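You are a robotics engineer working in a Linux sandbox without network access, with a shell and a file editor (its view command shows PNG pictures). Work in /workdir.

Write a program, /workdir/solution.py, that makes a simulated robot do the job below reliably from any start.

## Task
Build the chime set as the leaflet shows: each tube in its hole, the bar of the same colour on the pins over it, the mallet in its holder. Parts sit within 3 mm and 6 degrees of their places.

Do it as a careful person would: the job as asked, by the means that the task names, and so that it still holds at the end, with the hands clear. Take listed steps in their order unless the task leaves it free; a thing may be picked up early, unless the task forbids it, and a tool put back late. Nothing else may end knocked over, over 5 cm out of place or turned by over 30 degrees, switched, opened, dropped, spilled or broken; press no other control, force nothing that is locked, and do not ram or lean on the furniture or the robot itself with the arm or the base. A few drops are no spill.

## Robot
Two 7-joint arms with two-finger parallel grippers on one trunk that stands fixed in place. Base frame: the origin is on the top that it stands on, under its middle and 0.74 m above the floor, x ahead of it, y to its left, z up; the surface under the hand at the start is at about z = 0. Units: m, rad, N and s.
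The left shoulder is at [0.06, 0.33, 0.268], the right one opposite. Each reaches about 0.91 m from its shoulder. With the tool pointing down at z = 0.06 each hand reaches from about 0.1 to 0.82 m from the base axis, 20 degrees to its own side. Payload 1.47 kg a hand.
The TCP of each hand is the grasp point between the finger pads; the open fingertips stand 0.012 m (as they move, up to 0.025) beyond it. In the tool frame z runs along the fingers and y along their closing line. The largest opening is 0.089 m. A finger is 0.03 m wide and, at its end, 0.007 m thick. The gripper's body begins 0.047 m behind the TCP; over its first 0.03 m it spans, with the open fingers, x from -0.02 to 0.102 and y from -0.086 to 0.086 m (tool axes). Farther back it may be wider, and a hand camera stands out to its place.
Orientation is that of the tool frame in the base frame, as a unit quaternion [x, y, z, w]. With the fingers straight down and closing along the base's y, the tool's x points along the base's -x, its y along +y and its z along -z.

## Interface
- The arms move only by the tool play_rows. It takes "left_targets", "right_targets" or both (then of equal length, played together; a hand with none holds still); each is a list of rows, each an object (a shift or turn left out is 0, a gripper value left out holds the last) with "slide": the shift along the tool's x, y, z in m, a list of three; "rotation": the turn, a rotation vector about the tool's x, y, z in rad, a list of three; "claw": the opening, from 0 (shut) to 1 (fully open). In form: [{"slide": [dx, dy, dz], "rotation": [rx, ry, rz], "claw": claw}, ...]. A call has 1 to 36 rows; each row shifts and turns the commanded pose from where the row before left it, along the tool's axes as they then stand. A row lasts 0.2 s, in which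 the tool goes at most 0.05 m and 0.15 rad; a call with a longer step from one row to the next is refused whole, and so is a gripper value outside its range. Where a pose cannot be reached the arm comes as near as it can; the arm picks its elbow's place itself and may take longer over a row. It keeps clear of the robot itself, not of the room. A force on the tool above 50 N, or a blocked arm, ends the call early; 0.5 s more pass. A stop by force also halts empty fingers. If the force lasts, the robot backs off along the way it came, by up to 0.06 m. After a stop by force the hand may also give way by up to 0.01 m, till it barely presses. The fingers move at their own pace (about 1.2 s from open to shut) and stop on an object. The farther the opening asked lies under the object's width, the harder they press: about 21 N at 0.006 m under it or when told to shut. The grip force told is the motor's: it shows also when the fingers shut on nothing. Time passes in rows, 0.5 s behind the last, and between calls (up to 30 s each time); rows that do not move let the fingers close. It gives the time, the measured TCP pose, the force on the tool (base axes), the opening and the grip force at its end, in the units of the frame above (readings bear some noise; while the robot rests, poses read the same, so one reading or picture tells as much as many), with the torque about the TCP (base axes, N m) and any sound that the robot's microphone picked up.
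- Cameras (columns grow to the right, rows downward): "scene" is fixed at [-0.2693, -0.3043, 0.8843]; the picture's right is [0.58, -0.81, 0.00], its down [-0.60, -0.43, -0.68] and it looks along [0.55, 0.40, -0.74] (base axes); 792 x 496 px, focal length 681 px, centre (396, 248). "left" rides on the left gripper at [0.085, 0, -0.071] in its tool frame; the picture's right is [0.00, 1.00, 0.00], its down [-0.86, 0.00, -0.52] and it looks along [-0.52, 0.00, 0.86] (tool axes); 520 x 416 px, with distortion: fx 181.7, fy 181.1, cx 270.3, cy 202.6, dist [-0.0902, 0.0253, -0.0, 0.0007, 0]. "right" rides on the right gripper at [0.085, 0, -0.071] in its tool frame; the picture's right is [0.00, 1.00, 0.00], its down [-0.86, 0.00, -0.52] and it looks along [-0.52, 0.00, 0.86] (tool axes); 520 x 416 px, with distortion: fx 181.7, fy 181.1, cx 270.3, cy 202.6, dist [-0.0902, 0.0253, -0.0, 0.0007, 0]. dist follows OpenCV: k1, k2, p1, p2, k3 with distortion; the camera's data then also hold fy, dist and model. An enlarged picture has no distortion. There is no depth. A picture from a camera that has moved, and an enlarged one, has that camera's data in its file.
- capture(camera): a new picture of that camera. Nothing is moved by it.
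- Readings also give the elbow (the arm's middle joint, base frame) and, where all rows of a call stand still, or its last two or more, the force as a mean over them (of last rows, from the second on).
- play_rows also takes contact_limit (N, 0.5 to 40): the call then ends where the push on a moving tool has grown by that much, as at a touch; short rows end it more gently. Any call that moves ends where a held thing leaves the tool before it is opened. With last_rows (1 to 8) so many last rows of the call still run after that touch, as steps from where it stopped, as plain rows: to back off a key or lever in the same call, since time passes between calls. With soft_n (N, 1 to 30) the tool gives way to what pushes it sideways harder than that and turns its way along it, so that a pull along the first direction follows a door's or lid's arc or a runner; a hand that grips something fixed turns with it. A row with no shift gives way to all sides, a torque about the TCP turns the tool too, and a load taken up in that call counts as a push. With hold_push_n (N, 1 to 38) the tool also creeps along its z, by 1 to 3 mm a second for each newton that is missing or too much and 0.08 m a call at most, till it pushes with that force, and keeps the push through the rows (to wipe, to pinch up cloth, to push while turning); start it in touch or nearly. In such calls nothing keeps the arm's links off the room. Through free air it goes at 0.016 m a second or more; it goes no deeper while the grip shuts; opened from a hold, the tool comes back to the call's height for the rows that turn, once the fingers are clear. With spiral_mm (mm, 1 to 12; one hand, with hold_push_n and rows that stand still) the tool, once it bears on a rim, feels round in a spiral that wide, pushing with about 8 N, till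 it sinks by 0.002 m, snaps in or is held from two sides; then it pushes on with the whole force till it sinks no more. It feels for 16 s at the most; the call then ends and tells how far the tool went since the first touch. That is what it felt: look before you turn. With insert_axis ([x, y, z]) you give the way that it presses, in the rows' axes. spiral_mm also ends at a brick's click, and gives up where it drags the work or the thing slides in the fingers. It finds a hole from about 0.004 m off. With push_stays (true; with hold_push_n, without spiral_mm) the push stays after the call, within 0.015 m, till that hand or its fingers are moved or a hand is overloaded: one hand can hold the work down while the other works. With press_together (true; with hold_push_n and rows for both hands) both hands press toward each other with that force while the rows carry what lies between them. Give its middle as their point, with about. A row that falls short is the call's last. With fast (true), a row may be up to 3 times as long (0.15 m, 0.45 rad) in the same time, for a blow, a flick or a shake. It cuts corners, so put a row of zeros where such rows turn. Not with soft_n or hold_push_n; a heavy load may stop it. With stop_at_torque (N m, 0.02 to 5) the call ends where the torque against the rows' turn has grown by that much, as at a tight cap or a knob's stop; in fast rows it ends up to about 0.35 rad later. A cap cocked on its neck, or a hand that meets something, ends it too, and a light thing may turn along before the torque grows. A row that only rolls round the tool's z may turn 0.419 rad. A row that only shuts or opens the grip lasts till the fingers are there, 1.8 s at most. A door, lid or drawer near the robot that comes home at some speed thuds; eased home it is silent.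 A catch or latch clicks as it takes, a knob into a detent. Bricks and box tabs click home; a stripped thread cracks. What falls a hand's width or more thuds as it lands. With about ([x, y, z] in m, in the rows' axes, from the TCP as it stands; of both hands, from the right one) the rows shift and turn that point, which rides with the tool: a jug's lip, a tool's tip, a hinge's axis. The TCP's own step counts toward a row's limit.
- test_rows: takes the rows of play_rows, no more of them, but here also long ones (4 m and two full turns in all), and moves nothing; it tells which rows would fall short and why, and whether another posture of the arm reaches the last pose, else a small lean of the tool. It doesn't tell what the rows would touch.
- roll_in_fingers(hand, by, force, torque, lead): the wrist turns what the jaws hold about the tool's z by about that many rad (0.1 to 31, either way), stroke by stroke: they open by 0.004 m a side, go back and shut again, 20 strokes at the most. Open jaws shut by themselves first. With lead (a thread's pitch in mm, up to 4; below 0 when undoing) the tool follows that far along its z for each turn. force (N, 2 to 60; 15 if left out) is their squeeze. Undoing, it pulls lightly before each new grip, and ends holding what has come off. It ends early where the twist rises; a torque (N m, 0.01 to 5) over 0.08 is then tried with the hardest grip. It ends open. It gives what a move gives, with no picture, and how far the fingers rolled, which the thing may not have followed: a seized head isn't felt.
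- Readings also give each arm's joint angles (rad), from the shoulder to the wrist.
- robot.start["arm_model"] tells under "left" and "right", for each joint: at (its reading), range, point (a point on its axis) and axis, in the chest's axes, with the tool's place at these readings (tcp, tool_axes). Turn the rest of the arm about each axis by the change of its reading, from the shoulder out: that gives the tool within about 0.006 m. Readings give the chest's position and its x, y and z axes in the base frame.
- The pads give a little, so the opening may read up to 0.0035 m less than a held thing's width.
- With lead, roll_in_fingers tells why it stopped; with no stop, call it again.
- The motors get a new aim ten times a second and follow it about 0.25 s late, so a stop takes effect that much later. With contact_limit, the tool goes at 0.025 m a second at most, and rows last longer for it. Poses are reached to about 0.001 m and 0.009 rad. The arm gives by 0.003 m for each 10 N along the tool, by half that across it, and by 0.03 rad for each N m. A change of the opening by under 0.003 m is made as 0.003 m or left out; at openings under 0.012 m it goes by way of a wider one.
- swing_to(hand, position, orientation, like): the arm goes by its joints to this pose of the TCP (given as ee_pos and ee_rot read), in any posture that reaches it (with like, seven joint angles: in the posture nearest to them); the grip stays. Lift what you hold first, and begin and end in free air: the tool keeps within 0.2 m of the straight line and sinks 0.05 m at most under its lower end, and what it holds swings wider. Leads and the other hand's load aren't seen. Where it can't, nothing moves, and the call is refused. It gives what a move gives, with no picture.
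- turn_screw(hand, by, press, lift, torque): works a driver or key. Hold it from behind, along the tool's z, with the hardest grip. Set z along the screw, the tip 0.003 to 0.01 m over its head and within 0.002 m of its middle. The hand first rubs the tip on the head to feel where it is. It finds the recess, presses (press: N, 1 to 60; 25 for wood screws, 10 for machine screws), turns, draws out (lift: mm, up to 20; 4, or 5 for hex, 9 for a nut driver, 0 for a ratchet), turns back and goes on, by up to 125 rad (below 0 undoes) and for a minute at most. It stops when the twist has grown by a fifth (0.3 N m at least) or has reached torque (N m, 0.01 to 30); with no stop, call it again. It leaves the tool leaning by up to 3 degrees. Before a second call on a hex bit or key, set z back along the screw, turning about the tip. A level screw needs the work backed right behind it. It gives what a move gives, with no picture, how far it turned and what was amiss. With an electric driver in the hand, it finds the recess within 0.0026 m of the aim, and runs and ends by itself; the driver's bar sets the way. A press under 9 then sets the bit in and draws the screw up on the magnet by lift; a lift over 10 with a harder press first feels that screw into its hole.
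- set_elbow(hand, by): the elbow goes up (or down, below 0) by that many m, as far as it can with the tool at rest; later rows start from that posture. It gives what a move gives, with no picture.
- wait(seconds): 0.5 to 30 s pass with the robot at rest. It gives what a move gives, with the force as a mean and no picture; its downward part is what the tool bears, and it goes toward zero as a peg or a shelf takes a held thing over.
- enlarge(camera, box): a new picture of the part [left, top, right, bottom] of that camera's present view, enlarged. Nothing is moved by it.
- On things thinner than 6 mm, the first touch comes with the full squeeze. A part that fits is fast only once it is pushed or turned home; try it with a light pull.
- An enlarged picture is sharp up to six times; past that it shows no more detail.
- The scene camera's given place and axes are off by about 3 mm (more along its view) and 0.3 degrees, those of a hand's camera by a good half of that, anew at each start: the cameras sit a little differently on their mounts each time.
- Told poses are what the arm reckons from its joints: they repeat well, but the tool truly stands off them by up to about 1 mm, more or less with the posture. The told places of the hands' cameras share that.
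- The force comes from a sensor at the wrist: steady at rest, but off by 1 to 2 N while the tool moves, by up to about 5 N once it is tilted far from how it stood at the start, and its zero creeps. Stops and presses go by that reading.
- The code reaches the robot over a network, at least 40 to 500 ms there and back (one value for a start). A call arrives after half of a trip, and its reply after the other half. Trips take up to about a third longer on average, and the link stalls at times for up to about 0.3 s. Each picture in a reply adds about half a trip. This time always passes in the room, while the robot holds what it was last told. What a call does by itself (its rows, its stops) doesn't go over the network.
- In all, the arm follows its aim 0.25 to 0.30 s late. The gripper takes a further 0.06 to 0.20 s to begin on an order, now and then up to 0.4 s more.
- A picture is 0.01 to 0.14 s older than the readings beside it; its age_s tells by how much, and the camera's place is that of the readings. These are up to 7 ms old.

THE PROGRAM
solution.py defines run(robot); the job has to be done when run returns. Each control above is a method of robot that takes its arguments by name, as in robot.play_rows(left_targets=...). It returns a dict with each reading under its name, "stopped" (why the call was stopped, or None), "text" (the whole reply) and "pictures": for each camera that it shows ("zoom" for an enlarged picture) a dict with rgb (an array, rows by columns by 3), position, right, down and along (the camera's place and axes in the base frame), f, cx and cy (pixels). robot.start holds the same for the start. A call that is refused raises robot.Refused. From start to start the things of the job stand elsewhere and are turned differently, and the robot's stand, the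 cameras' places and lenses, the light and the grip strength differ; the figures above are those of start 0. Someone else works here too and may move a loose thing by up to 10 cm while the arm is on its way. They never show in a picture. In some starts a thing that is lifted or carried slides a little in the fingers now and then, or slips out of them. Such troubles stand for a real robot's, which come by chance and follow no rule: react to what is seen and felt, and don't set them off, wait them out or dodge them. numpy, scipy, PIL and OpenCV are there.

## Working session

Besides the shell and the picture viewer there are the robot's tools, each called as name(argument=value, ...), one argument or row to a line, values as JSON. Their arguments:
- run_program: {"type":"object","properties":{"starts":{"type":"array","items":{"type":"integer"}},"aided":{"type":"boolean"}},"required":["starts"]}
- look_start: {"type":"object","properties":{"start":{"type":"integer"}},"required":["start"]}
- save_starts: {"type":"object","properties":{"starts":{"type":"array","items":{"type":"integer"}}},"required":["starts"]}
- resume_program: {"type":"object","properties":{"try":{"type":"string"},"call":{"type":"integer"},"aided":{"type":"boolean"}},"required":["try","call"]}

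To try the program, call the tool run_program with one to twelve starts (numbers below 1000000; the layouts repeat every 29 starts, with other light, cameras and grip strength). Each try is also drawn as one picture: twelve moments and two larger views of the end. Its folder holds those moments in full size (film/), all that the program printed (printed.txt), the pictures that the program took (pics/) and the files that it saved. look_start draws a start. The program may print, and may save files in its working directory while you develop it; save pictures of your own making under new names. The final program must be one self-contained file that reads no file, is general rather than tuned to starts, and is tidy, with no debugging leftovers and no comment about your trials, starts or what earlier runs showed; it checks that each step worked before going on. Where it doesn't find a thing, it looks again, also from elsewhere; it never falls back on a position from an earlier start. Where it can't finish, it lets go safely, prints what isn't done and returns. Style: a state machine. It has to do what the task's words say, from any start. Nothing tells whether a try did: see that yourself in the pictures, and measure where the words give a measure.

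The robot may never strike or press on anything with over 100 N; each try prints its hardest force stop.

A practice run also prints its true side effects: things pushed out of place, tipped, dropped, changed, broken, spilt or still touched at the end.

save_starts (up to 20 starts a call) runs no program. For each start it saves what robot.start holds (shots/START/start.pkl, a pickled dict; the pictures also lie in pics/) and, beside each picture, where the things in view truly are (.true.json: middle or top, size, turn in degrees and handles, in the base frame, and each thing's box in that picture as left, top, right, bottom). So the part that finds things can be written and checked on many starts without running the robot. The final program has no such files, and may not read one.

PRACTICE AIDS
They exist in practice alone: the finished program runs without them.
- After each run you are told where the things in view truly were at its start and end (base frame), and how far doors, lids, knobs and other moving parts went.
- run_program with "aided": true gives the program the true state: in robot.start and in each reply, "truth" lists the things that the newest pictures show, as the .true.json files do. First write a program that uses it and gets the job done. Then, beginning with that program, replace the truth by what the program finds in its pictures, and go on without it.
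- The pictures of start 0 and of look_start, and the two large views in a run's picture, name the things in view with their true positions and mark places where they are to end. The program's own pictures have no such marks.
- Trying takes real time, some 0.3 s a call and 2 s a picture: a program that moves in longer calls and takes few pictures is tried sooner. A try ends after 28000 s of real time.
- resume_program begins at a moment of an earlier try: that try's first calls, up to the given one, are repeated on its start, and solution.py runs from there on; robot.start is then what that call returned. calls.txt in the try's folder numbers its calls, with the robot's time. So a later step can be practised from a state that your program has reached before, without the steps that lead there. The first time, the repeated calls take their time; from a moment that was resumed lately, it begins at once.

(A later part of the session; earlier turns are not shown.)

```bash
cd /workdir; ls; cat mk.sh; wc src/*; cat src/a_geometry.py src/b_things.py
```

```text
dev
mk.sh
pics
runs
shots
solution.py
src
start0
view
#!/bin/sh
cd /workdir
if [ "$1" = clean ]; then cat src/[a-y]_*.py > solution.py; else cat src/[a-y]_*.py dev/debug.py > solution.py; fi
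python3 -m py_compile solution.py && rm -rf __pycache__ && wc -l solution.py
  209  1019  7658 src/a_geometry.py
  226  1492 10680 src/b_things.py
  150  1029  8138 src/c_vision.py
  169  1102  9173 src/d_arm.py
  297  1997 15777 src/e_planner.py
  342  1942 17272 src/f_job.py
 1393  8581 68698 total
"""Builds the chime set: tubes into their holes, bars onto the pins, mallet into its holder.

Lengths are in millimetres and angles in radians; poses are 4x4 matrices in the base frame.
Things are found by fitting their outlines to the pictures of the hand cameras. Moves are
checked against a model of the room and by the robot's own row test before they are played.
"""
import contextlib
import functools
import itertools
from collections import namedtuple

import cv2
import numpy as np
from scipy.spatial.transform import Rotation

# ---------------------------------------------------------------- the kit

Note = namedtuple("Note", "colour hues tube_length bar_length pin_span hole_y")
NOTES = (
    Note("red", (-25, 14), 75, 158, 43.7, 90),
    Note("orange", (15, 37), 66, 149, 41.25, 45),
    Note("yellow", (39, 70), 58, 141, 38.9, 0),
    Note("green", (92, 175), 48, 129, 35.7, -45),
    Note("blue", (195, 255), 42, 122, 33.7, -90),
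)
WOOD_HUES = (18, 42)
BOARD_TOP, RACK_TOP, DECK_TOP = 12, 22, 86.5
HOLE_RADIUS, POST_RADIUS, POST_HEIGHT, PIN_TOP = 13.12, 6.3, 17.2, 29.5
HOLDER, HOLDER_RADIUS, HOLDER_DEPTH = np.array([50.0, -149, 4]), 4.7, 34
COLLAR_RADIUS, COLLAR_HEIGHT, BORE_RADIUS, TUBE_RADIUS, CHAMFER = 15.17, 12, 11.05, 12.5, 3.3
BAR_WIDTH, BAR_HEIGHT, BAR_HOLE_RADIUS = 26, 5, 2.75
BALL_RADIUS, SHAFT_RADIUS, SHAFT_LENGTH = 11.75, 3.95, 165

# ---------------------------------------------------------------- geometry

X, Y, Z = np.eye(3)
DOWN = np.diag([-1.0, 1.0, -1.0])


def unit(v):
    return v / np.maximum(np.linalg.norm(v, axis=-1, keepdims=True), 1e-9)


def turn(vector):
    return cv2.Rodrigues(np.array(vector, float))[0]


def turn_vector(matrix):
    sine = (matrix - matrix.T)[(2, 0, 1), (1, 2, 0)] / 2
    if np.trace(matrix) < -0.9:
        return cv2.Rodrigues(matrix)[0].ravel()
    return unit(sine) * np.arctan2(np.linalg.norm(sine), (np.trace(matrix) - 1) / 2)


def turn_between(a, b):
    """The least turn that takes direction a to direction b."""
    normal = np.cross(a, b)
    return turn(unit(normal) * np.arctan2(np.linalg.norm(normal), a @ b))


def wrap(angle):
    return (angle + np.pi) % (2 * np.pi) - np.pi


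def heading(angle):
    return np.array([np.cos(angle), np.sin(angle), 0.0])


def pose(position, rotation=np.eye(3)):
    matrix = np.eye(4)
    matrix[:3, :3], matrix[:3, 3] = rotation, position
    return matrix


def shifted(matrix, shift):
    return pose(matrix[:3, 3] + shift, matrix[:3, :3])


def inverse(matrix):
    return pose(-matrix[:3, 3] @ matrix[:3, :3], matrix[:3, :3].T)


def apply(matrix, points):
    return np.asarray(points, float) @ matrix[:3, :3].T + matrix[:3, 3]


def distance(a, b):
    return np.linalg.norm(a[:3, 3] - b[:3, 3])


def tool_pose(position, yaw=0.0, pitch=0.0, roll=0.0):
    """With no turn the fingers point down, close along y, and the camera is on the robot's side."""
    return pose(position, turn(yaw * Z) @ turn(pitch * Y) @ turn(roll * X) @ DOWN)


def tool_angles(tool):
    r = tool[:3, :3] @ DOWN
    return np.array([np.arctan2(r[1, 0], r[0, 0]), -np.arcsin(r[2, 0]), np.arctan2(r[2, 1], r[2, 2])])


def lean(tool):
    return np.arccos(np.clip(-tool[2, 2], -1, 1))


def blend(a, b, share):
    """The pose that lies a share of the way from a to b."""
    spin = turn_vector(b[:3, :3] @ a[:3, :3].T)
    return pose(a[:3, 3] + share * (b - a)[:3, 3], turn(share * spin) @ a[:3, :3])


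def between(waypoints, step, angle):
    """Poses along straight legs through the waypoints, at most step and angle apart."""
    path = [waypoints[0]]
    for a, b in zip(waypoints, waypoints[1:]):
        shift, spin = b[:3, 3] - a[:3, 3], turn_vector(b[:3, :3] @ a[:3, :3].T)
        count = int(np.ceil(max(np.linalg.norm(shift) / step, np.linalg.norm(spin) / angle) - 1e-3))
        path += [pose(a[:3, 3] + shift * k / count, turn(spin * k / count) @ a[:3, :3]) for k in range(1, count + 1)]
    return path


def grid(step, reach_x, reach_y, reach_z=0):
    """Points in a box about the origin."""
    axes = [np.arange(-(r // step), r // step + 1) * step for r in (reach_x, reach_y, reach_z)]
    return np.stack(np.meshgrid(*axes, indexing="ij"), -1).reshape(-1, 3).astype(float)


Solid = namedtuple("Solid", "pose half round")


def box(x, y, z):
    """A box, given by its three ranges."""
    ranges = np.sort(np.array([x, y, z], float))
    return Solid(pose(ranges.mean(1)), np.diff(ranges)[:, 0] / 2, False)


def cylinder(x, y, radius, z):
    return box((x - radius, x + radius), (y - radius, y + radius), z)._replace(round=True)


def rod(start, end, radius):
    start, end = np.array(start, float), np.array(end, float)
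    half = np.array([radius, radius, np.linalg.norm(end - start) / 2])
    return Solid(pose((start + end) / 2, turn_between(Z, unit(end - start))), half, True)


def placed(matrix, solids, grow=0):
    return [Solid(matrix @ s.pose, s.half + grow, s.round) for s in solids]


def balls(solids, least=3.5):
    """Balls (x, y, z, radius) that fill the solids."""
    rows = []
    for solid in solids:
        radius = max(solid.half[0] if solid.round else solid.half.min(), least)
        spans = np.maximum(solid.half - radius, 0)
        axes = [np.linspace(-s, s, int(np.ceil(1.5 * s / radius)) + 1) for s in spans]
        rows += [[*apply(solid.pose, point), radius] for point in itertools.product(*axes)]
    return np.array(rows).reshape(-1, 4)


def carried(spheres, path):
    """Balls that ride on the tool, at each pose of a path."""
    path = np.array(path)
    centres = spheres[:, :3] @ path[:, :3, :3].transpose(0, 2, 1) + path[:, None, :3, 3]
    return np.dstack([centres, np.tile(spheres[:, 3], (len(path), 1))])


def clearance(spheres, solids, horizon=30):
    """The least gap between each ball and the solids, up to the horizon."""
    flat = spheres.reshape(-1, 4)
    gaps = np.full(len(flat), float(horizon))
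    low = (flat[:, :3] - flat[:, 3:]).min(0) - horizon
    high = (flat[:, :3] + flat[:, 3:]).max(0) + horizon
    for solid in solids:
        centre, rotation = solid.pose[:3, 3], solid.pose[:3, :3]
        extent = np.abs(rotation) @ solid.half
        if (centre + extent < low).any() or (centre - extent > high).any():
            continue
        x, y, z = np.abs(rotation.T @ (flat[:, :3] - centre).T)
        if solid.round:
            x = y = np.hypot(x, y) - solid.half[0]
            across = np.maximum(x, 0)
        else:
            x, y = x - solid.half[0], y - solid.half[1]
            across = np.hypot(np.maximum(x, 0), np.maximum(y, 0))
        z = z - solid.half[2]
        depth = np.minimum(np.maximum(np.maximum(x, y), z), 0)
        gaps = np.minimum(gaps, np.hypot(across, np.maximum(z, 0)) + depth - flat[:, 3])
    return gaps.reshape(spheres.shape[:-1])


def hidden(eye, points, solids):
    """Which points have a solid between them and the eye."""
    covered = np.zeros(len(points), bool)
    for solid in solids:
        half, rotation = solid.half - 0.4, solid.pose[:3, :3]
        origin = (eye - solid.pose[:3, 3]) @ rotation
        rays = (points - eye) @ rotation + 1e-9
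        a, b = (-half - origin) / rays, (half - origin) / rays
        enter, leave = np.minimum(a, b).max(1), np.maximum(a, b).min(1)
        if solid.round:
            square = (rays[:, :2] ** 2).sum(1)
            middle = -(rays[:, :2] @ origin[:2]) / square
            chord = np.sqrt(np.maximum(middle ** 2 - (origin[:2] @ origin[:2] - half[0] ** 2) / square, 0))
            enter, leave = np.maximum(enter, middle - chord), np.minimum(leave, middle + chord)
        covered |= (enter < leave) & (enter < 1) & (enter > 0)
    return covered


# ---------------------------------------------------------------- things and their outlines

# An edge point is a row: place, tangent, outward direction, and what tells inside from outside.
ANY, DARK, BRIGHT, TINT = range(4)


def arc(centre, radius, start, end, count, kind, outward=0):
    angles = start + (np.arange(count) + 0.5) / count * (end - start)
    radial = np.stack([np.cos(angles), np.sin(angles), np.zeros(count)], 1)
    tangent = radial[:, [1, 0, 2]] * (-1, 1, 0)
    return np.column_stack([centre + radius * radial, tangent, radial + outward * Z, np.full(count, kind)])


def circle(centre, radius, count, kind):
    return arc(np.array(centre, float), radius, 0, 2 * np.pi, count, kind)


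def line(start, end, outward, count, kind):
    start, end = np.array(start, float), np.array(end, float)
    points = start + np.outer((np.arange(count) + 0.5) / count, end - start)
    return np.column_stack([points, np.tile([*unit(end - start), *outward, kind], (count, 1))])


def cylinder_outline(x, y, radius, low, high, eye, count, kind):
    """The silhouette of a cylinder along z: the two sides, the high end and the low end."""
    facing = np.arctan2(eye[1] - y, eye[0] - x)
    spread = np.arccos(radius / max(np.hypot(eye[0] - x, eye[1] - y), radius))
    edges = []
    for side in (1, -1):
        outward = heading(facing + side * spread)
        foot = np.array([x, y, 0]) + radius * outward
        steps = int(np.clip(count * (high - low) / (3 * radius), 2, 1.5 * count))
        edges.append(line(foot + low * Z, foot + high * Z, outward, steps, kind)[:steps if spread else 0])
    for z, sense in ((high, 1), (low, -1)):
        end = facing + (2 * np.pi - spread if sense * (eye[2] - z) > 0 else -spread)
        steps = int(count * abs(end - facing - spread) / np.pi)
        edges.append(arc(np.array([x, y, z]), radius, facing + spread, end, steps, kind, sense))
    return edges


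def ball_outline(centre, radius, eye, count, kind):
    sight = eye - centre
    share = radius / np.linalg.norm(sight)
    edges = circle(share * radius * Z, radius * np.sqrt(1 - share ** 2), count, kind)
    return moved_edges(pose(centre, turn_between(Z, unit(sight))), edges)


def box_outline(half_x, half_y, height, eye, spacing, kind):
    """The silhouette of a flat box whose top is at z = 0."""
    edges = []
    for outward, along, reach, span in ((X, Y, half_x, half_y), (Y, X, half_y, half_x)):
        for normal in (outward, -outward):
            middle = normal * reach - Z * (height if eye @ normal > reach else 0)
            count = max(int(2 * span / spacing), 6)
            edges.append(line(middle - along * (span - 2), middle + along * (span - 2), normal, count, kind))
    return edges


def moved_edges(matrix, edges):
    rotation = matrix[:3, :3].T
    return np.column_stack([apply(matrix, edges[:, :3]), edges[:, 3:6] @ rotation,
                            edges[:, 6:9] @ rotation, edges[:, 9]])


class Thing:
    """Something with a body of solids and an outline, both in its own axes."""
    hues = WOOD_HUES
    least_share = 0  # so much of the outline has to show for a full score
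    body = ()
    pose = None

    def solids(self, grow=0):
        return [] if self.pose is None else placed(self.pose, self.body, grow)


class Frame(Thing):
    """Origin: the middle hole, on the deck."""
    name = "frame"

    def __init__(self):
        self.posts = [(side * note.pin_span, note.hole_y) for note in NOTES for side in (1, -1)]
        self.body = [box((-68, 68), (-126, 126), (-12, 0)),
                     box((-68, 68), (124, 137), (-75, 8)), box((-68, 68), (-137, -124), (-75, 8)),
                     box((36, 64), (-161, -137), (-36, HOLDER[2]))]
        for x, y in self.posts:
            self.body += [cylinder(x, y, POST_RADIUS, (0, POST_HEIGHT)), cylinder(x, y, 2.4, (0, PIN_TOP))]

    def outline(self, eye):
        edges = [circle((0, note.hole_y, 0), HOLE_RADIUS, 20, DARK) for note in NOTES]
        for x, y in self.posts:
            edges += cylinder_outline(x, y, POST_RADIUS, 0, POST_HEIGHT, eye, 5, DARK)
        return edges + [circle(HOLDER, HOLDER_RADIUS, 20, DARK)]


class Leaflet(Thing):
    """A folded card. Origin: the middle of its front foot; it leans back toward +x."""
    name = "leaflet"
    ridge = np.array([71.0, 0, 297])
    face = pose(ridge / 2, turn_between(Z, unit(ridge)))
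    body = [*placed(face, [box((0, 8), (-210, 210), (-153, 153))]), box((40, 110), (-210, 210), (0, 150)),
            box((68, 95), (-210, 210), (0, 297))]

    def outline(self, eye):
        left, right = 210 * Y, -210 * Y
        return [line(left, left + self.ridge, Y, 30, BRIGHT), line(right, right + self.ridge, -Y, 30, BRIGHT),
                line(left + self.ridge, right + self.ridge, unit(self.ridge), 30, BRIGHT),
                line(left, right, -unit(self.ridge), 30, BRIGHT)]


class Bench(Thing):
    """The work board with its rack and the mallet's stand, and the furniture round it.

    Origin: on the table, under the frame's middle hole.
    """
    name = "bench"
    leaflet = pose((116, -9, 0))
    stand, stand_top = np.array([55.0, -359, BOARD_TOP]), 52
    supports = [box((-900, 900), (-900, 900), (-100, 0)), box((-100, 100), (-404, 386), (-5, BOARD_TOP)),
                box((-41, -29), (160, 376), (0, RACK_TOP)), box((29, 41), (160, 376), (0, RACK_TOP))]
    body = [cylinder(*stand[:2], 12.5, (0, stand_top)), box((229, 400), (-900, 900), (0, 900)),
            box((182, 240), (-487, -451), (115, 455)), box((90, 400), (595, 900), (0, 900)),
            box((135, 185), (-620, -570), (0, 900)), box((135, 185), (552, 600), (0, 900))]


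class Part(Thing):
    """A thing that goes onto the frame: foot first, down by travel from the mouth of its seat.

    Its colour shows at mark. rests() lists the ways it can rest on a level surface, the usual one first,
    each with the shifts over which a patch of its colour leaves its place open.
    """
    seat, foot, mark, travel = np.eye(4), np.zeros(3), np.zeros(3), 0
    sidestep = -22  # how far beside its seat it is held so that the seat shows in the picture
    play, least_share = 2.5, 0.6
    tries = 0


class Tube(Part):
    """Origin: the middle of the collar's top; z points from the foot to the collar."""
    sidestep = 0

    def __init__(self, note):
        self.name, self.hues = note.colour + " tube", note.hues
        self.length = note.tube_length
        self.body = [cylinder(0, 0, COLLAR_RADIUS, (-COLLAR_HEIGHT, 0)),
                     cylinder(0, 0, TUBE_RADIUS, (-self.length, -COLLAR_HEIGHT))]
        self.seat = pose((0, note.hole_y, COLLAR_HEIGHT))
        self.foot, self.mark, self.travel = -self.length * Z, -4 * Z, self.length - COLLAR_HEIGHT

    def lying(self, middle, direction):
        """The pose in which it lies on a surface at middle, with its collar toward the direction."""
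        axis = unit(direction + Z * (COLLAR_RADIUS - TUBE_RADIUS) / self.travel)
        foot = middle - direction * self.length / 2 + TUBE_RADIUS * Z
        return pose(foot + axis * self.length, turn_between(Z, axis))

    def rests(self):
        lying = [self.lying(np.zeros(3), heading(angle)) for angle in np.radians(np.arange(0, 360, 15))]
        return [(at, grid(2, 12, 12)) for at in (pose(self.length * Z), *lying, pose(np.zeros(3), DOWN))]

    def outline(self, eye):
        edges = cylinder_outline(0, 0, COLLAR_RADIUS, -COLLAR_HEIGHT, 0, eye, 20, TINT)
        side, other, _, foot = cylinder_outline(0, 0, TUBE_RADIUS, CHAMFER - self.length, -COLLAR_HEIGHT, eye, 12, ANY)
        edges += [side, other, foot]
        if unit(eye)[2] > 0.25:
            edges.append(circle((0, 0, 0), BORE_RADIUS, 28, DARK))
        return edges


class Bar(Part):
    """Origin: the middle of the top; x runs along the bar."""

    def __init__(self, note):
        self.name, self.hues = note.colour + " bar", note.hues
        self.length, self.pin_span = note.bar_length, note.pin_span
        self.body = [box((-self.length / 2, self.length / 2), (-BAR_WIDTH / 2, BAR_WIDTH / 2), (-BAR_HEIGHT, 0))]
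        self.seat = pose((0, note.hole_y, POST_HEIGHT + BAR_HEIGHT))
        self.foot, self.travel = -BAR_HEIGHT * Z, PIN_TOP - POST_HEIGHT

    def rests(self):
        turns = [turn(angle * Z) for angle in np.radians(np.arange(0, 180, 5))]
        return [(pose(BAR_HEIGHT * Z, spin), grid(2.5, 70, 10) @ spin.T) for spin in turns]

    def outline(self, eye):
        edges = box_outline(self.length / 2, BAR_WIDTH / 2, BAR_HEIGHT, eye, 5, TINT)
        return edges + [circle((side * self.pin_span, 0, 0), BAR_HOLE_RADIUS, 12, ANY) for side in (1, -1)]


class Mallet(Part):
    """Origin: the middle of the ball; z points from the shaft's foot to the ball."""
    name = "mallet"
    length, play = SHAFT_LENGTH, 9
    body = [cylinder(0, 0, SHAFT_RADIUS, (-length, 0)),
            *[cylinder(0, 0, np.sqrt(BALL_RADIUS ** 2 - z ** 2), (-z, z)) for z in (2, 7, 11)]]
    seat = pose(HOLDER + Z * (length - HOLDER_DEPTH))
    foot, mark, travel = -length * Z, -length / 2 * Z, HOLDER_DEPTH

    def rests(self):
        lying = turn_between(Z, unit(np.array([self.length, 0, BALL_RADIUS - SHAFT_RADIUS])))
        turns = [turn(angle * Z) for angle in np.radians(np.arange(0, 360, 4))]
        return [(pose(BALL_RADIUS * Z, spin @ lying), grid(2.5, 80, 5) @ spin.T) for spin in turns]

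    def outline(self, eye):
        side, other, _, foot = cylinder_outline(0, 0, SHAFT_RADIUS, -self.length, -BALL_RADIUS, eye, 16, ANY)
        return [ball_outline(np.zeros(3), BALL_RADIUS, eye, 32, DARK), side, other, foot]


def fingertip(gap):
    """How far the fingertips stand beyond the TCP at this opening."""
    return np.sqrt(55 ** 2 - (gap / 2 - 9) ** 2) - 29.7


def hand_body(gap):
    """The gripper in its tool frame: pads, finger backs, knuckles, housing and camera."""
    tip, inner = fingertip(gap), gap / 2
    knuckle = np.array([0, 44 + 0.34 * gap, tip - 60 - 0.2 * gap])
    solids = [box((-22, 22), (-50, 50), (-47, -95)), box((-31, 31), (-55, 55), (-70, -135)),
              box((-40, 40), (-50, 50), (-100, -200)), box((72, 111), (-16, 16), (-61, -98)),
              rod((30, 0, -124), (84, 0, -86), 12)]
    for side in (1, -1):
        mirror = np.array([1, side, 1])
        solids += [box((-15, 15), (side * inner, side * (inner + 7)), (tip - 39, tip)),
                   box((-8, 8), (side * (inner + 4), side * (inner + 15)), (tip - 50, tip - 9)),
                   rod(mirror * (0, inner + 10, tip - 34), mirror * (knuckle + (0, 8, -8)), 13),
                   rod(mirror * (knuckle + (0, 2, 8)), mirror * (0, 30, -90), 14)]
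    return solids
```

```bash
cd /workdir; cat src/c_vision.py
```

```text
# ---------------------------------------------------------------- pictures

Match = namedtuple("Match", "pose quality seen")
NO_MATCH = Match(None, 0.0, 0)


class View:
    """A picture with its camera; bias is the shift and turn from the camera's told pose to its true one."""

    def __init__(self, picture, bias=np.zeros(6), blinds=()):
        axes = Rotation.from_matrix(np.array([picture[k] for k in ("right", "down", "along")]).T).as_matrix()
        self.eye, self.axes = 1000 * np.array(picture["position"]) + axes @ bias[:3], axes @ turn(bias[3:])
        self.focal = np.array([picture["f"], picture.get("fy", picture["f"])])
        self.centre = np.array([picture["cx"], picture["cy"]]) - 0.5
        self.distortion = picture.get("dist", (0, 0))[:2]
        self.rgb = cv2.GaussianBlur(np.asarray(picture["rgb"], np.float32), (0, 0), 0.8)
        self.size = np.array(self.rgb.shape[1::-1])
        self.blinds = list(blinds)
        self.layers = {}

    def project(self, points):
        local = (points - self.eye) @ self.axes
        flat = np.clip(local[..., :2] / np.maximum(local[..., 2:], 1), -3, 3)
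        square = (flat ** 2).sum(-1, keepdims=True)
        return flat * (1 + square * (self.distortion[0] + square * self.distortion[1])) * self.focal + self.centre

    def shows(self, points, border=3):
        pixels = self.project(points)
        return ((pixels > border) & (pixels < self.size - 1 - border)).all(-1)

    def sample(self, points, hues):
        """Red, green, blue and the chroma within a range of hues at these points."""
        if hues not in self.layers:
            hue, saturation, value = cv2.split(cv2.cvtColor(self.rgb, cv2.COLOR_RGB2HSV))
            outside = np.abs((hue - sum(hues) / 2 + 180) % 360 - 180) - (hues[1] - hues[0]) / 2
            self.layers[hues] = np.dstack([self.rgb, saturation * value * np.clip(0.5 - outside / 4, 0, 1)])
        pixels = self.project(points).astype(np.float32)
        return cv2.remap(self.layers[hues], pixels, None, cv2.INTER_LINEAR, borderMode=cv2.BORDER_REPLICATE)

    def edges(self, thing, at, others):
        """The thing's visible edge points at a pose, with their normals across the line of sight."""
        edges = moved_edges(at, np.vstack(thing.outline(apply(inverse(at), self.eye))))
        covered = hidden(self.eye, edges[:, :3], placed(at, thing.body) + self.blinds + others)
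        edges = edges[~covered & self.shows(edges[:, :3])]
        normals = unit(np.cross(edges[:, 3:6], edges[:, :3] - self.eye))
        normals *= np.sign((normals * edges[:, 6:9]).sum(1, keepdims=True))
        return edges[:, :3], normals, edges[:, 9].astype(int)

    def pixel_size(self, points):
        return np.linalg.norm(points - self.eye, axis=-1) / self.focal[0]


def tint(samples):
    return samples[..., 3] / (samples[..., :3].max(-1) + 20)


def contrast(inside, outside, kinds):
    """The colour step across edges, and how well (-1 to 1) it is of the kind expected."""
    change = outside - inside
    step = np.sqrt((change[..., :3] ** 2).sum(-1))
    level = (inside[..., :3] + outside[..., :3]).sum(-1) / 6 + 25
    plain, lighter = np.minimum(step / level / 0.35, 1), change[..., :3].sum(-1) / level / 0.7
    tinted = np.maximum(-change[..., 3] / level / 0.2, 0.6 * plain * np.minimum(tint(inside) / 0.1, 1))
    return step, np.clip(np.choose(kinds[:, None], [plain, lighter, -lighter, tinted]), -1, 1)


def seek(view, thing, trials, others):
    """Trials are poses, each with shifts to try; gives the few poses at which the outline meets most contrast."""
    ranked = []
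    for at, shifts in trials:
        points, normals, kinds = view.edges(thing, at, others)
        if len(points) < 12:
            continue
        across = (np.maximum(1.5 * view.pixel_size(points), 1.5)[:, None] * normals)[:, None]
        points = points[:, None] + shifts
        _, fits = contrast(view.sample(points - across, thing.hues), view.sample(points + across, thing.hues), kinds)
        weights = np.where(kinds == ANY, 0.5, 1)
        scores = weights @ (fits * view.shows(points)) / (weights.sum() + 10)
        ranked.append((scores.max(), shifted(at, shifts[scores.argmax()])))
    return [at for _, at in sorted(ranked, key=lambda entry: -entry[0])[:3]]


def find_edges(view, hues, points, normals, kinds, reach):
    """How far along its normal each edge point finds its edge, and how surely."""
    pitch = np.maximum(reach / 10, 0.6 * view.pixel_size(points))
    steps = np.arange(-13, 14)
    profile = view.sample(points[:, None] + (normals * pitch[:, None])[:, None] * steps[:, None], hues)
    pairs = (profile[:, 1:] + profile[:, :-1]) / 2
    step, fits = contrast(pairs[:, :-3], pairs[:, 3:], kinds)
    before, peak, after = step[:, :-2], step[:, 1:-1], step[:, 2:]
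    sure = np.where((peak >= before) & (peak > after) & (peak > 5), np.maximum(fits[:, 1:-1], 0), 0)
    offsets = (steps[3:-3] + 0.5 * (before - after) / np.minimum(before - 2 * peak + after, -1e-6)) * pitch[:, None]
    offsets = np.where(sure > 0, offsets, 0)
    width = np.maximum(reach, 3 * pitch)[:, None]
    best = (sure * peak ** 0.3 * np.exp(-(offsets / width) ** 2)).argmax(1)
    rows = np.arange(len(points))
    return offsets[rows, best], sure[rows, best]


def fit(view, thing, start, spread, reach, others, axes=np.eye(3)):
    """Draws the outline onto the picture's edges, from a pose that is right to about reach.

    spread tells how far the pose may stray from start: three shifts and three turns (degrees) in axes.
    """
    scale = np.kron(np.eye(2), axes.T) / np.r_[spread[:3], np.radians(spread[3:])][:, None]
    prior = scale.T @ scale
    at = start
    for share in (1, 0.7, 0.5, 0.3, 0.2, 0.1, 0.1):
        points, normals, kinds = view.edges(thing, at, others)
        if len(points) < 12:
            return NO_MATCH
        offsets, sure = find_edges(view, thing.hues, points, normals, kinds, max(share * reach, 0.8))
        noise = 0.1 + 0.5 * view.pixel_size(points)
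        slopes = np.hstack([normals, np.cross(points - at[:3, 3], normals)])
        stray = np.r_[at[:3, 3] - start[:3, 3], turn_vector(at[:3, :3] @ start[:3, :3].T)]
        change = np.zeros(6)
        for softness in (0.5, 0.25, 0.12, 0.06, 0.03):
            misses = (offsets - slopes @ change) / (noise + softness * share * reach)
            weights = sure / (1 + misses ** 2) ** 1.5 / (2 * noise) ** 2
            change = np.linalg.solve(slopes.T @ (weights[:, None] * slopes) + prior,
                                     slopes.T @ (weights * offsets) - prior @ stray)
        at = pose(at[:3, 3] + change[:3], turn(change[3:]) @ at[:3, :3])
    agree = np.minimum(2 * sure, 1) * (np.abs(offsets - slopes @ change) < 2.5 * noise)
    weights = np.where(kinds == ANY, 0.5, 1)
    least = thing.least_share * (np.vstack(thing.outline(apply(inverse(at), view.eye)))[:, 9] != ANY).sum()
    return Match(at, weights @ agree / (max(weights.sum(), least) + 3), len(points))


def best_of(matches):
    return max(matches, key=lambda match: match.quality, default=NO_MATCH)


def recognise(view, thing, trials, spread, others, axes=np.eye(3)):
    """The best fit from the most promising of the trials."""
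    return best_of(fit(view, thing, at, spread, 3 + view.pixel_size(at[:3, 3]), others, axes)
                   for at in seek(view, thing, trials, others))


def patches(view, hues, centre, reach):
    """Points about the centre, at its height, where a patch of these hues stands out; the strongest first."""
    cells = centre + grid(3, reach, reach).reshape(2 * (reach // 3) + 1, -1, 3)
    plan = (tint(view.sample(cells, hues)) * view.shows(cells)) ** 2
    near, wide = cv2.GaussianBlur(plan, (0, 0), 2.5), cv2.GaussianBlur(plan, (0, 0), 4)
    flanks = [np.roll(wide, step, (0, 1)) + np.roll(wide, np.negative(step), (0, 1))
              for step in ((13, 0), (0, 13), (9, 9), (9, -9))]
    strength = near - 0.25 * np.max(flanks, 0) - 0.25 * np.mean(flanks, 0)
    peaks = (strength == cv2.dilate(strength, np.ones((11, 11)))) & (strength > 0.002)
    return cells[peaks][np.argsort(-strength[peaks])]
```

```bash
cd /workdir; cat src/d_arm.py
```

```text
# ---------------------------------------------------------------- the arms

FULL_OPENING = 89
CAMERA_PLACE = np.array([85.0, 0, -71])
CAMERA_AXES = np.array([[0, 1, 0], [-0.8553, 0, -0.5182], [-0.5182, 0, 0.8553]]).T
WRIST = [cylinder(0, 0, 46, (-170, -315))]
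MAST = [cylinder(0, 0, 47, (0, 95)), box((-90, 72), (-27, 27), (90, 118)), rod((-10, 0, 120), (-164, 0, 700), 24)]
STAND = MAST + [cylinder(60, y, radius, z) for y in (330, -330) for radius, z in ((64, (0, 12)), (54, (0, 330)))]
# Balls round the forearm: how far back from the wrist, out along the elbow's axis, out along the wrist's, radius.
FOREARM = np.array([(290, 85, 0, 48), (235, 75, 0, 48), (225, 0, 0, 48), (165, 0, 0, 44),
                    (105, 0, 20, 46), (60, 0, 68, 42), (0, 0, 68, 44), (0, 0, 0, 46)])


def rows_along(path, gap=None):
    """The rows that take the tool along a path of poses."""
    rows = []
    for a, b in zip(path, path[1:]):
        step = inverse(a) @ b
        rows.append({"slide": (step[:3, 3] / 1000).round(6).tolist(), "rotation": turn_vector(step[:3, :3]).round(6).tolist()})
        if gap is not None:
            rows[-1]["claw"] = min(gap / FULL_OPENING, 1)
    return rows


class Arm:
    """One arm: its readings, its kinematics, its moves and its camera."""

    def __init__(self, robot, side):
        self.robot, self.side = robot, side
        model = robot.start["arm_model"][side]
        chest = pose(1000 * np.array(robot.start["chest position"]), np.array(robot.start["chest axes"]).T)
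        self.rest_joints, self.limits = np.array(model["at"]), np.array(model["range"])
        self.limits[3, 1] += 0.3  # the robot gets round this limit by swinging the elbow aside
        self.axes = unit(np.array(model["axis"]) @ chest[:3, :3].T)
        self.points = apply(chest, 1000 * np.array(model["point"]))
        self.rest_tool = chest @ pose(1000 * np.array(model["tcp"]), turn(turn_vector(np.array(model["tool_axes"]).T)))
        self.shoulder, self.sign = self.points[1], 1 if side == "left" else -1
        self.parking = tool_pose((280, self.sign * 478, 340), -self.sign * np.pi / 2)
        self.lens = {k: v for k, v in robot.start["pictures"][side].items() if k not in ("position", "right", "down", "along")}
        self.bias = np.zeros(6)
        self.aim = None
        self.read(robot.start)

    def read(self, reply):
        side = self.side
        self.tool = pose(1000 * np.array(reply[side + "_ee_pos"]), Rotation.from_quat(reply[side + "_ee_rot"]).as_matrix())
        self.joints = np.array(reply[side + "_joint angles"])
        self.gap = 1000 * reply[side + "_finger_gap"]
        self.force = np.array(reply[side + "_contact_force"])
        # Rows start from the commanded pose, about which the measured one scatters.
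        steady = self.aim is not None and not reply["stopped"] and distance(self.aim, self.tool) < 3
        self.aim = blend(self.aim, self.tool, 0.5) if steady else self.tool
        return reply["stopped"]

    def parked(self):
        return distance(self.tool, self.parking) < 5

    def kinematics(self, joints):
        """The tool's pose, and the points and axes of the joints."""
        rotation, shift = np.eye(3), np.zeros(3)
        points, axes = np.empty((7, 3)), np.empty((7, 3))
        for k, change in enumerate(joints - self.rest_joints):
            points[k], axes[k] = rotation @ self.points[k] + shift, rotation @ self.axes[k]
            rotation = rotation @ turn(self.axes[k] * change)
            shift = points[k] - rotation @ self.points[k]
        return pose(shift, rotation) @ self.rest_tool, points, axes

    def track(self, joints, target):
        """The joints after the least change that takes the tool to a nearby target."""
        tool, points, axes = self.kinematics(joints)
        error = np.r_[(target - tool)[:3, 3] / 1000, turn_vector(target[:3, :3] @ tool[:3, :3].T)]
        slopes = np.hstack([np.cross(axes, tool[:3, 3] - points) / 1000, axes]).T
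        return joints + slopes.T @ np.linalg.solve(slopes @ slopes.T + 1e-5 * np.eye(6), error)

    def follow(self, joints, waypoints):
        """The joints at the end of a move and balls round the links on the way, or None if out of reach."""
        low, high = np.minimum(self.limits[:, 0] + 0.08, joints - 0.02), np.maximum(self.limits[:, 1] - 0.08, joints + 0.02)
        links = []
        for target in between(waypoints, 25, 0.12):
            joints = self.track(joints, target)
            tool, points, axes = self.kinematics(joints)
            if (joints < low).any() or (joints > high).any() or distance(tool, target) > 10:
                return None
            elbow, wrist = points[3], points[5]
            ways = np.array([axes[4] * np.sign(axes[4] @ (elbow - wrist)), self.sign * axes[3], self.sign * axes[5]])
            links += [np.column_stack([wrist + FOREARM[:, :3] @ ways, FOREARM[:, 3]]),
                      [[*(elbow + out * ways[1]), 50] for out in (-35, 30, 85)]]
        return joints, np.vstack(links)

    def outward(self, tool):
        """From the shoulder to the wrist, seen from above."""
        return (tool[:3, 3] - 200 * tool[:3, 2] - self.shoulder)[:2]

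    def twist(self, tool):
        """How far the hand is turned from the middle of its range, in which the camera faces away from the shoulder."""
        x, y = self.outward(tool)
        return wrap(tool_angles(tool)[0] + np.pi - np.arctan2(y, x))

    def turns(self, joints, start, goal):
        """The changes of yaw, pitch and roll from start to goal that do not wind the wrist up; the best first."""
        change = wrap(tool_angles(goal) - tool_angles(start))
        wound = self.sign * joints[6] + wrap(self.twist(start) - self.sign * joints[6])
        a, b = self.outward(start), self.outward(goal)
        sweep = np.arctan2(b[1], b[0]) - np.arctan2(a[1], a[0])
        twist = self.twist(goal)
        return [np.array([end - wound + sweep, *change[1:]])
                for end in (twist, twist - 2 * np.pi * np.sign(twist)) if abs(end) < 3.5]

    def effort(self, tool):
        """How awkward a pose is: very near or far, or with the camera toward the arm's own base."""
        reach, twist = np.linalg.norm(self.outward(tool)), abs(self.twist(tool))
        return max(200 - reach, 0) / 50 + max(reach - 450, 0) / 150 + 0.08 * twist ** 2 + 1.5 * max(twist - 2.3, 0)

    def raise_elbow(self):
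        """Undoes the sideways drift of the elbow."""
        if abs(self.joints[2]) > 0.6:
            with contextlib.suppress(self.robot.Refused):
                self.read(self.robot.set_elbow(hand=self.side, by=0.3))

    def allows(self, waypoints):
        """Asks the robot whether the arm gets through these poses."""
        rows = rows_along(between([self.aim] + waypoints, 500, 1.5))
        try:
            return not rows or "every row is in reach" in self.robot.test_rows(**{self.side + "_targets": rows})
        except self.robot.Refused:
            return False

    def play(self, path, gap=None, **options):
        """Plays a row to each pose of a path; returns why the robot stopped early, if it did."""
        for first in range(0, len(path), 36):
            stretch = [self.aim, *path[first:first + 36]]
            self.aim = stretch[-1]
            stopped = self.read(self.robot.play_rows(**{self.side + "_targets": rows_along(stretch, gap)}, **options))
            if stopped:
                return stopped
        return None

    def move(self, waypoints, step=42, gap=None, **options):
        """Goes through the waypoints, pausing at each corner so that it is not cut."""
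        path = [self.aim]
        for waypoint in waypoints:
            leg = between([path[-1], waypoint], step, 0.14)[1:]
            if leg and len(path) > 1 and unit((waypoint - path[-1])[:3, 3]) @ unit((path[-1] - path[-2])[:3, 3]) < 0.8:
                path.append(path[-1])
            path += leg
        return self.play(path[1:], gap, **options)

    def set_gap(self, gap):
        return self.play([self.aim], gap)

    def look(self, points, least_span=0.0):
        """A picture enlarged to the part of the view in which the points lie; None if they are outside it."""
        axes = self.tool[:3, :3] @ CAMERA_AXES
        whole = View(dict(self.lens, position=apply(self.tool, CAMERA_PLACE) / 1000,
                          right=axes[:, 0], down=axes[:, 1], along=axes[:, 2]), self.bias)
        pixels = np.clip(whole.project(np.array(points, float)), 0, whole.size)
        low, high = pixels.min(0), pixels.max(0)
        if (high - low).min() < 2:
            return None
        half = whole.size / 2 * np.clip(((high - low) / whole.size).max(), max(least_span, 1 / 6), 1)
        middle = np.clip((low + high) / 2, half, whole.size - half)
        if half[0] > 0.4 * whole.size[0]:
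            picture = self.robot.capture(camera=self.side)["pictures"][self.side]
        else:
            window = np.r_[middle - half, middle + half].round().astype(int).tolist()
            picture = self.robot.enlarge(camera=self.side, box=window)["pictures"]["zoom"]
        return View(picture, self.bias, placed(self.tool, hand_body(self.gap), 1))
```

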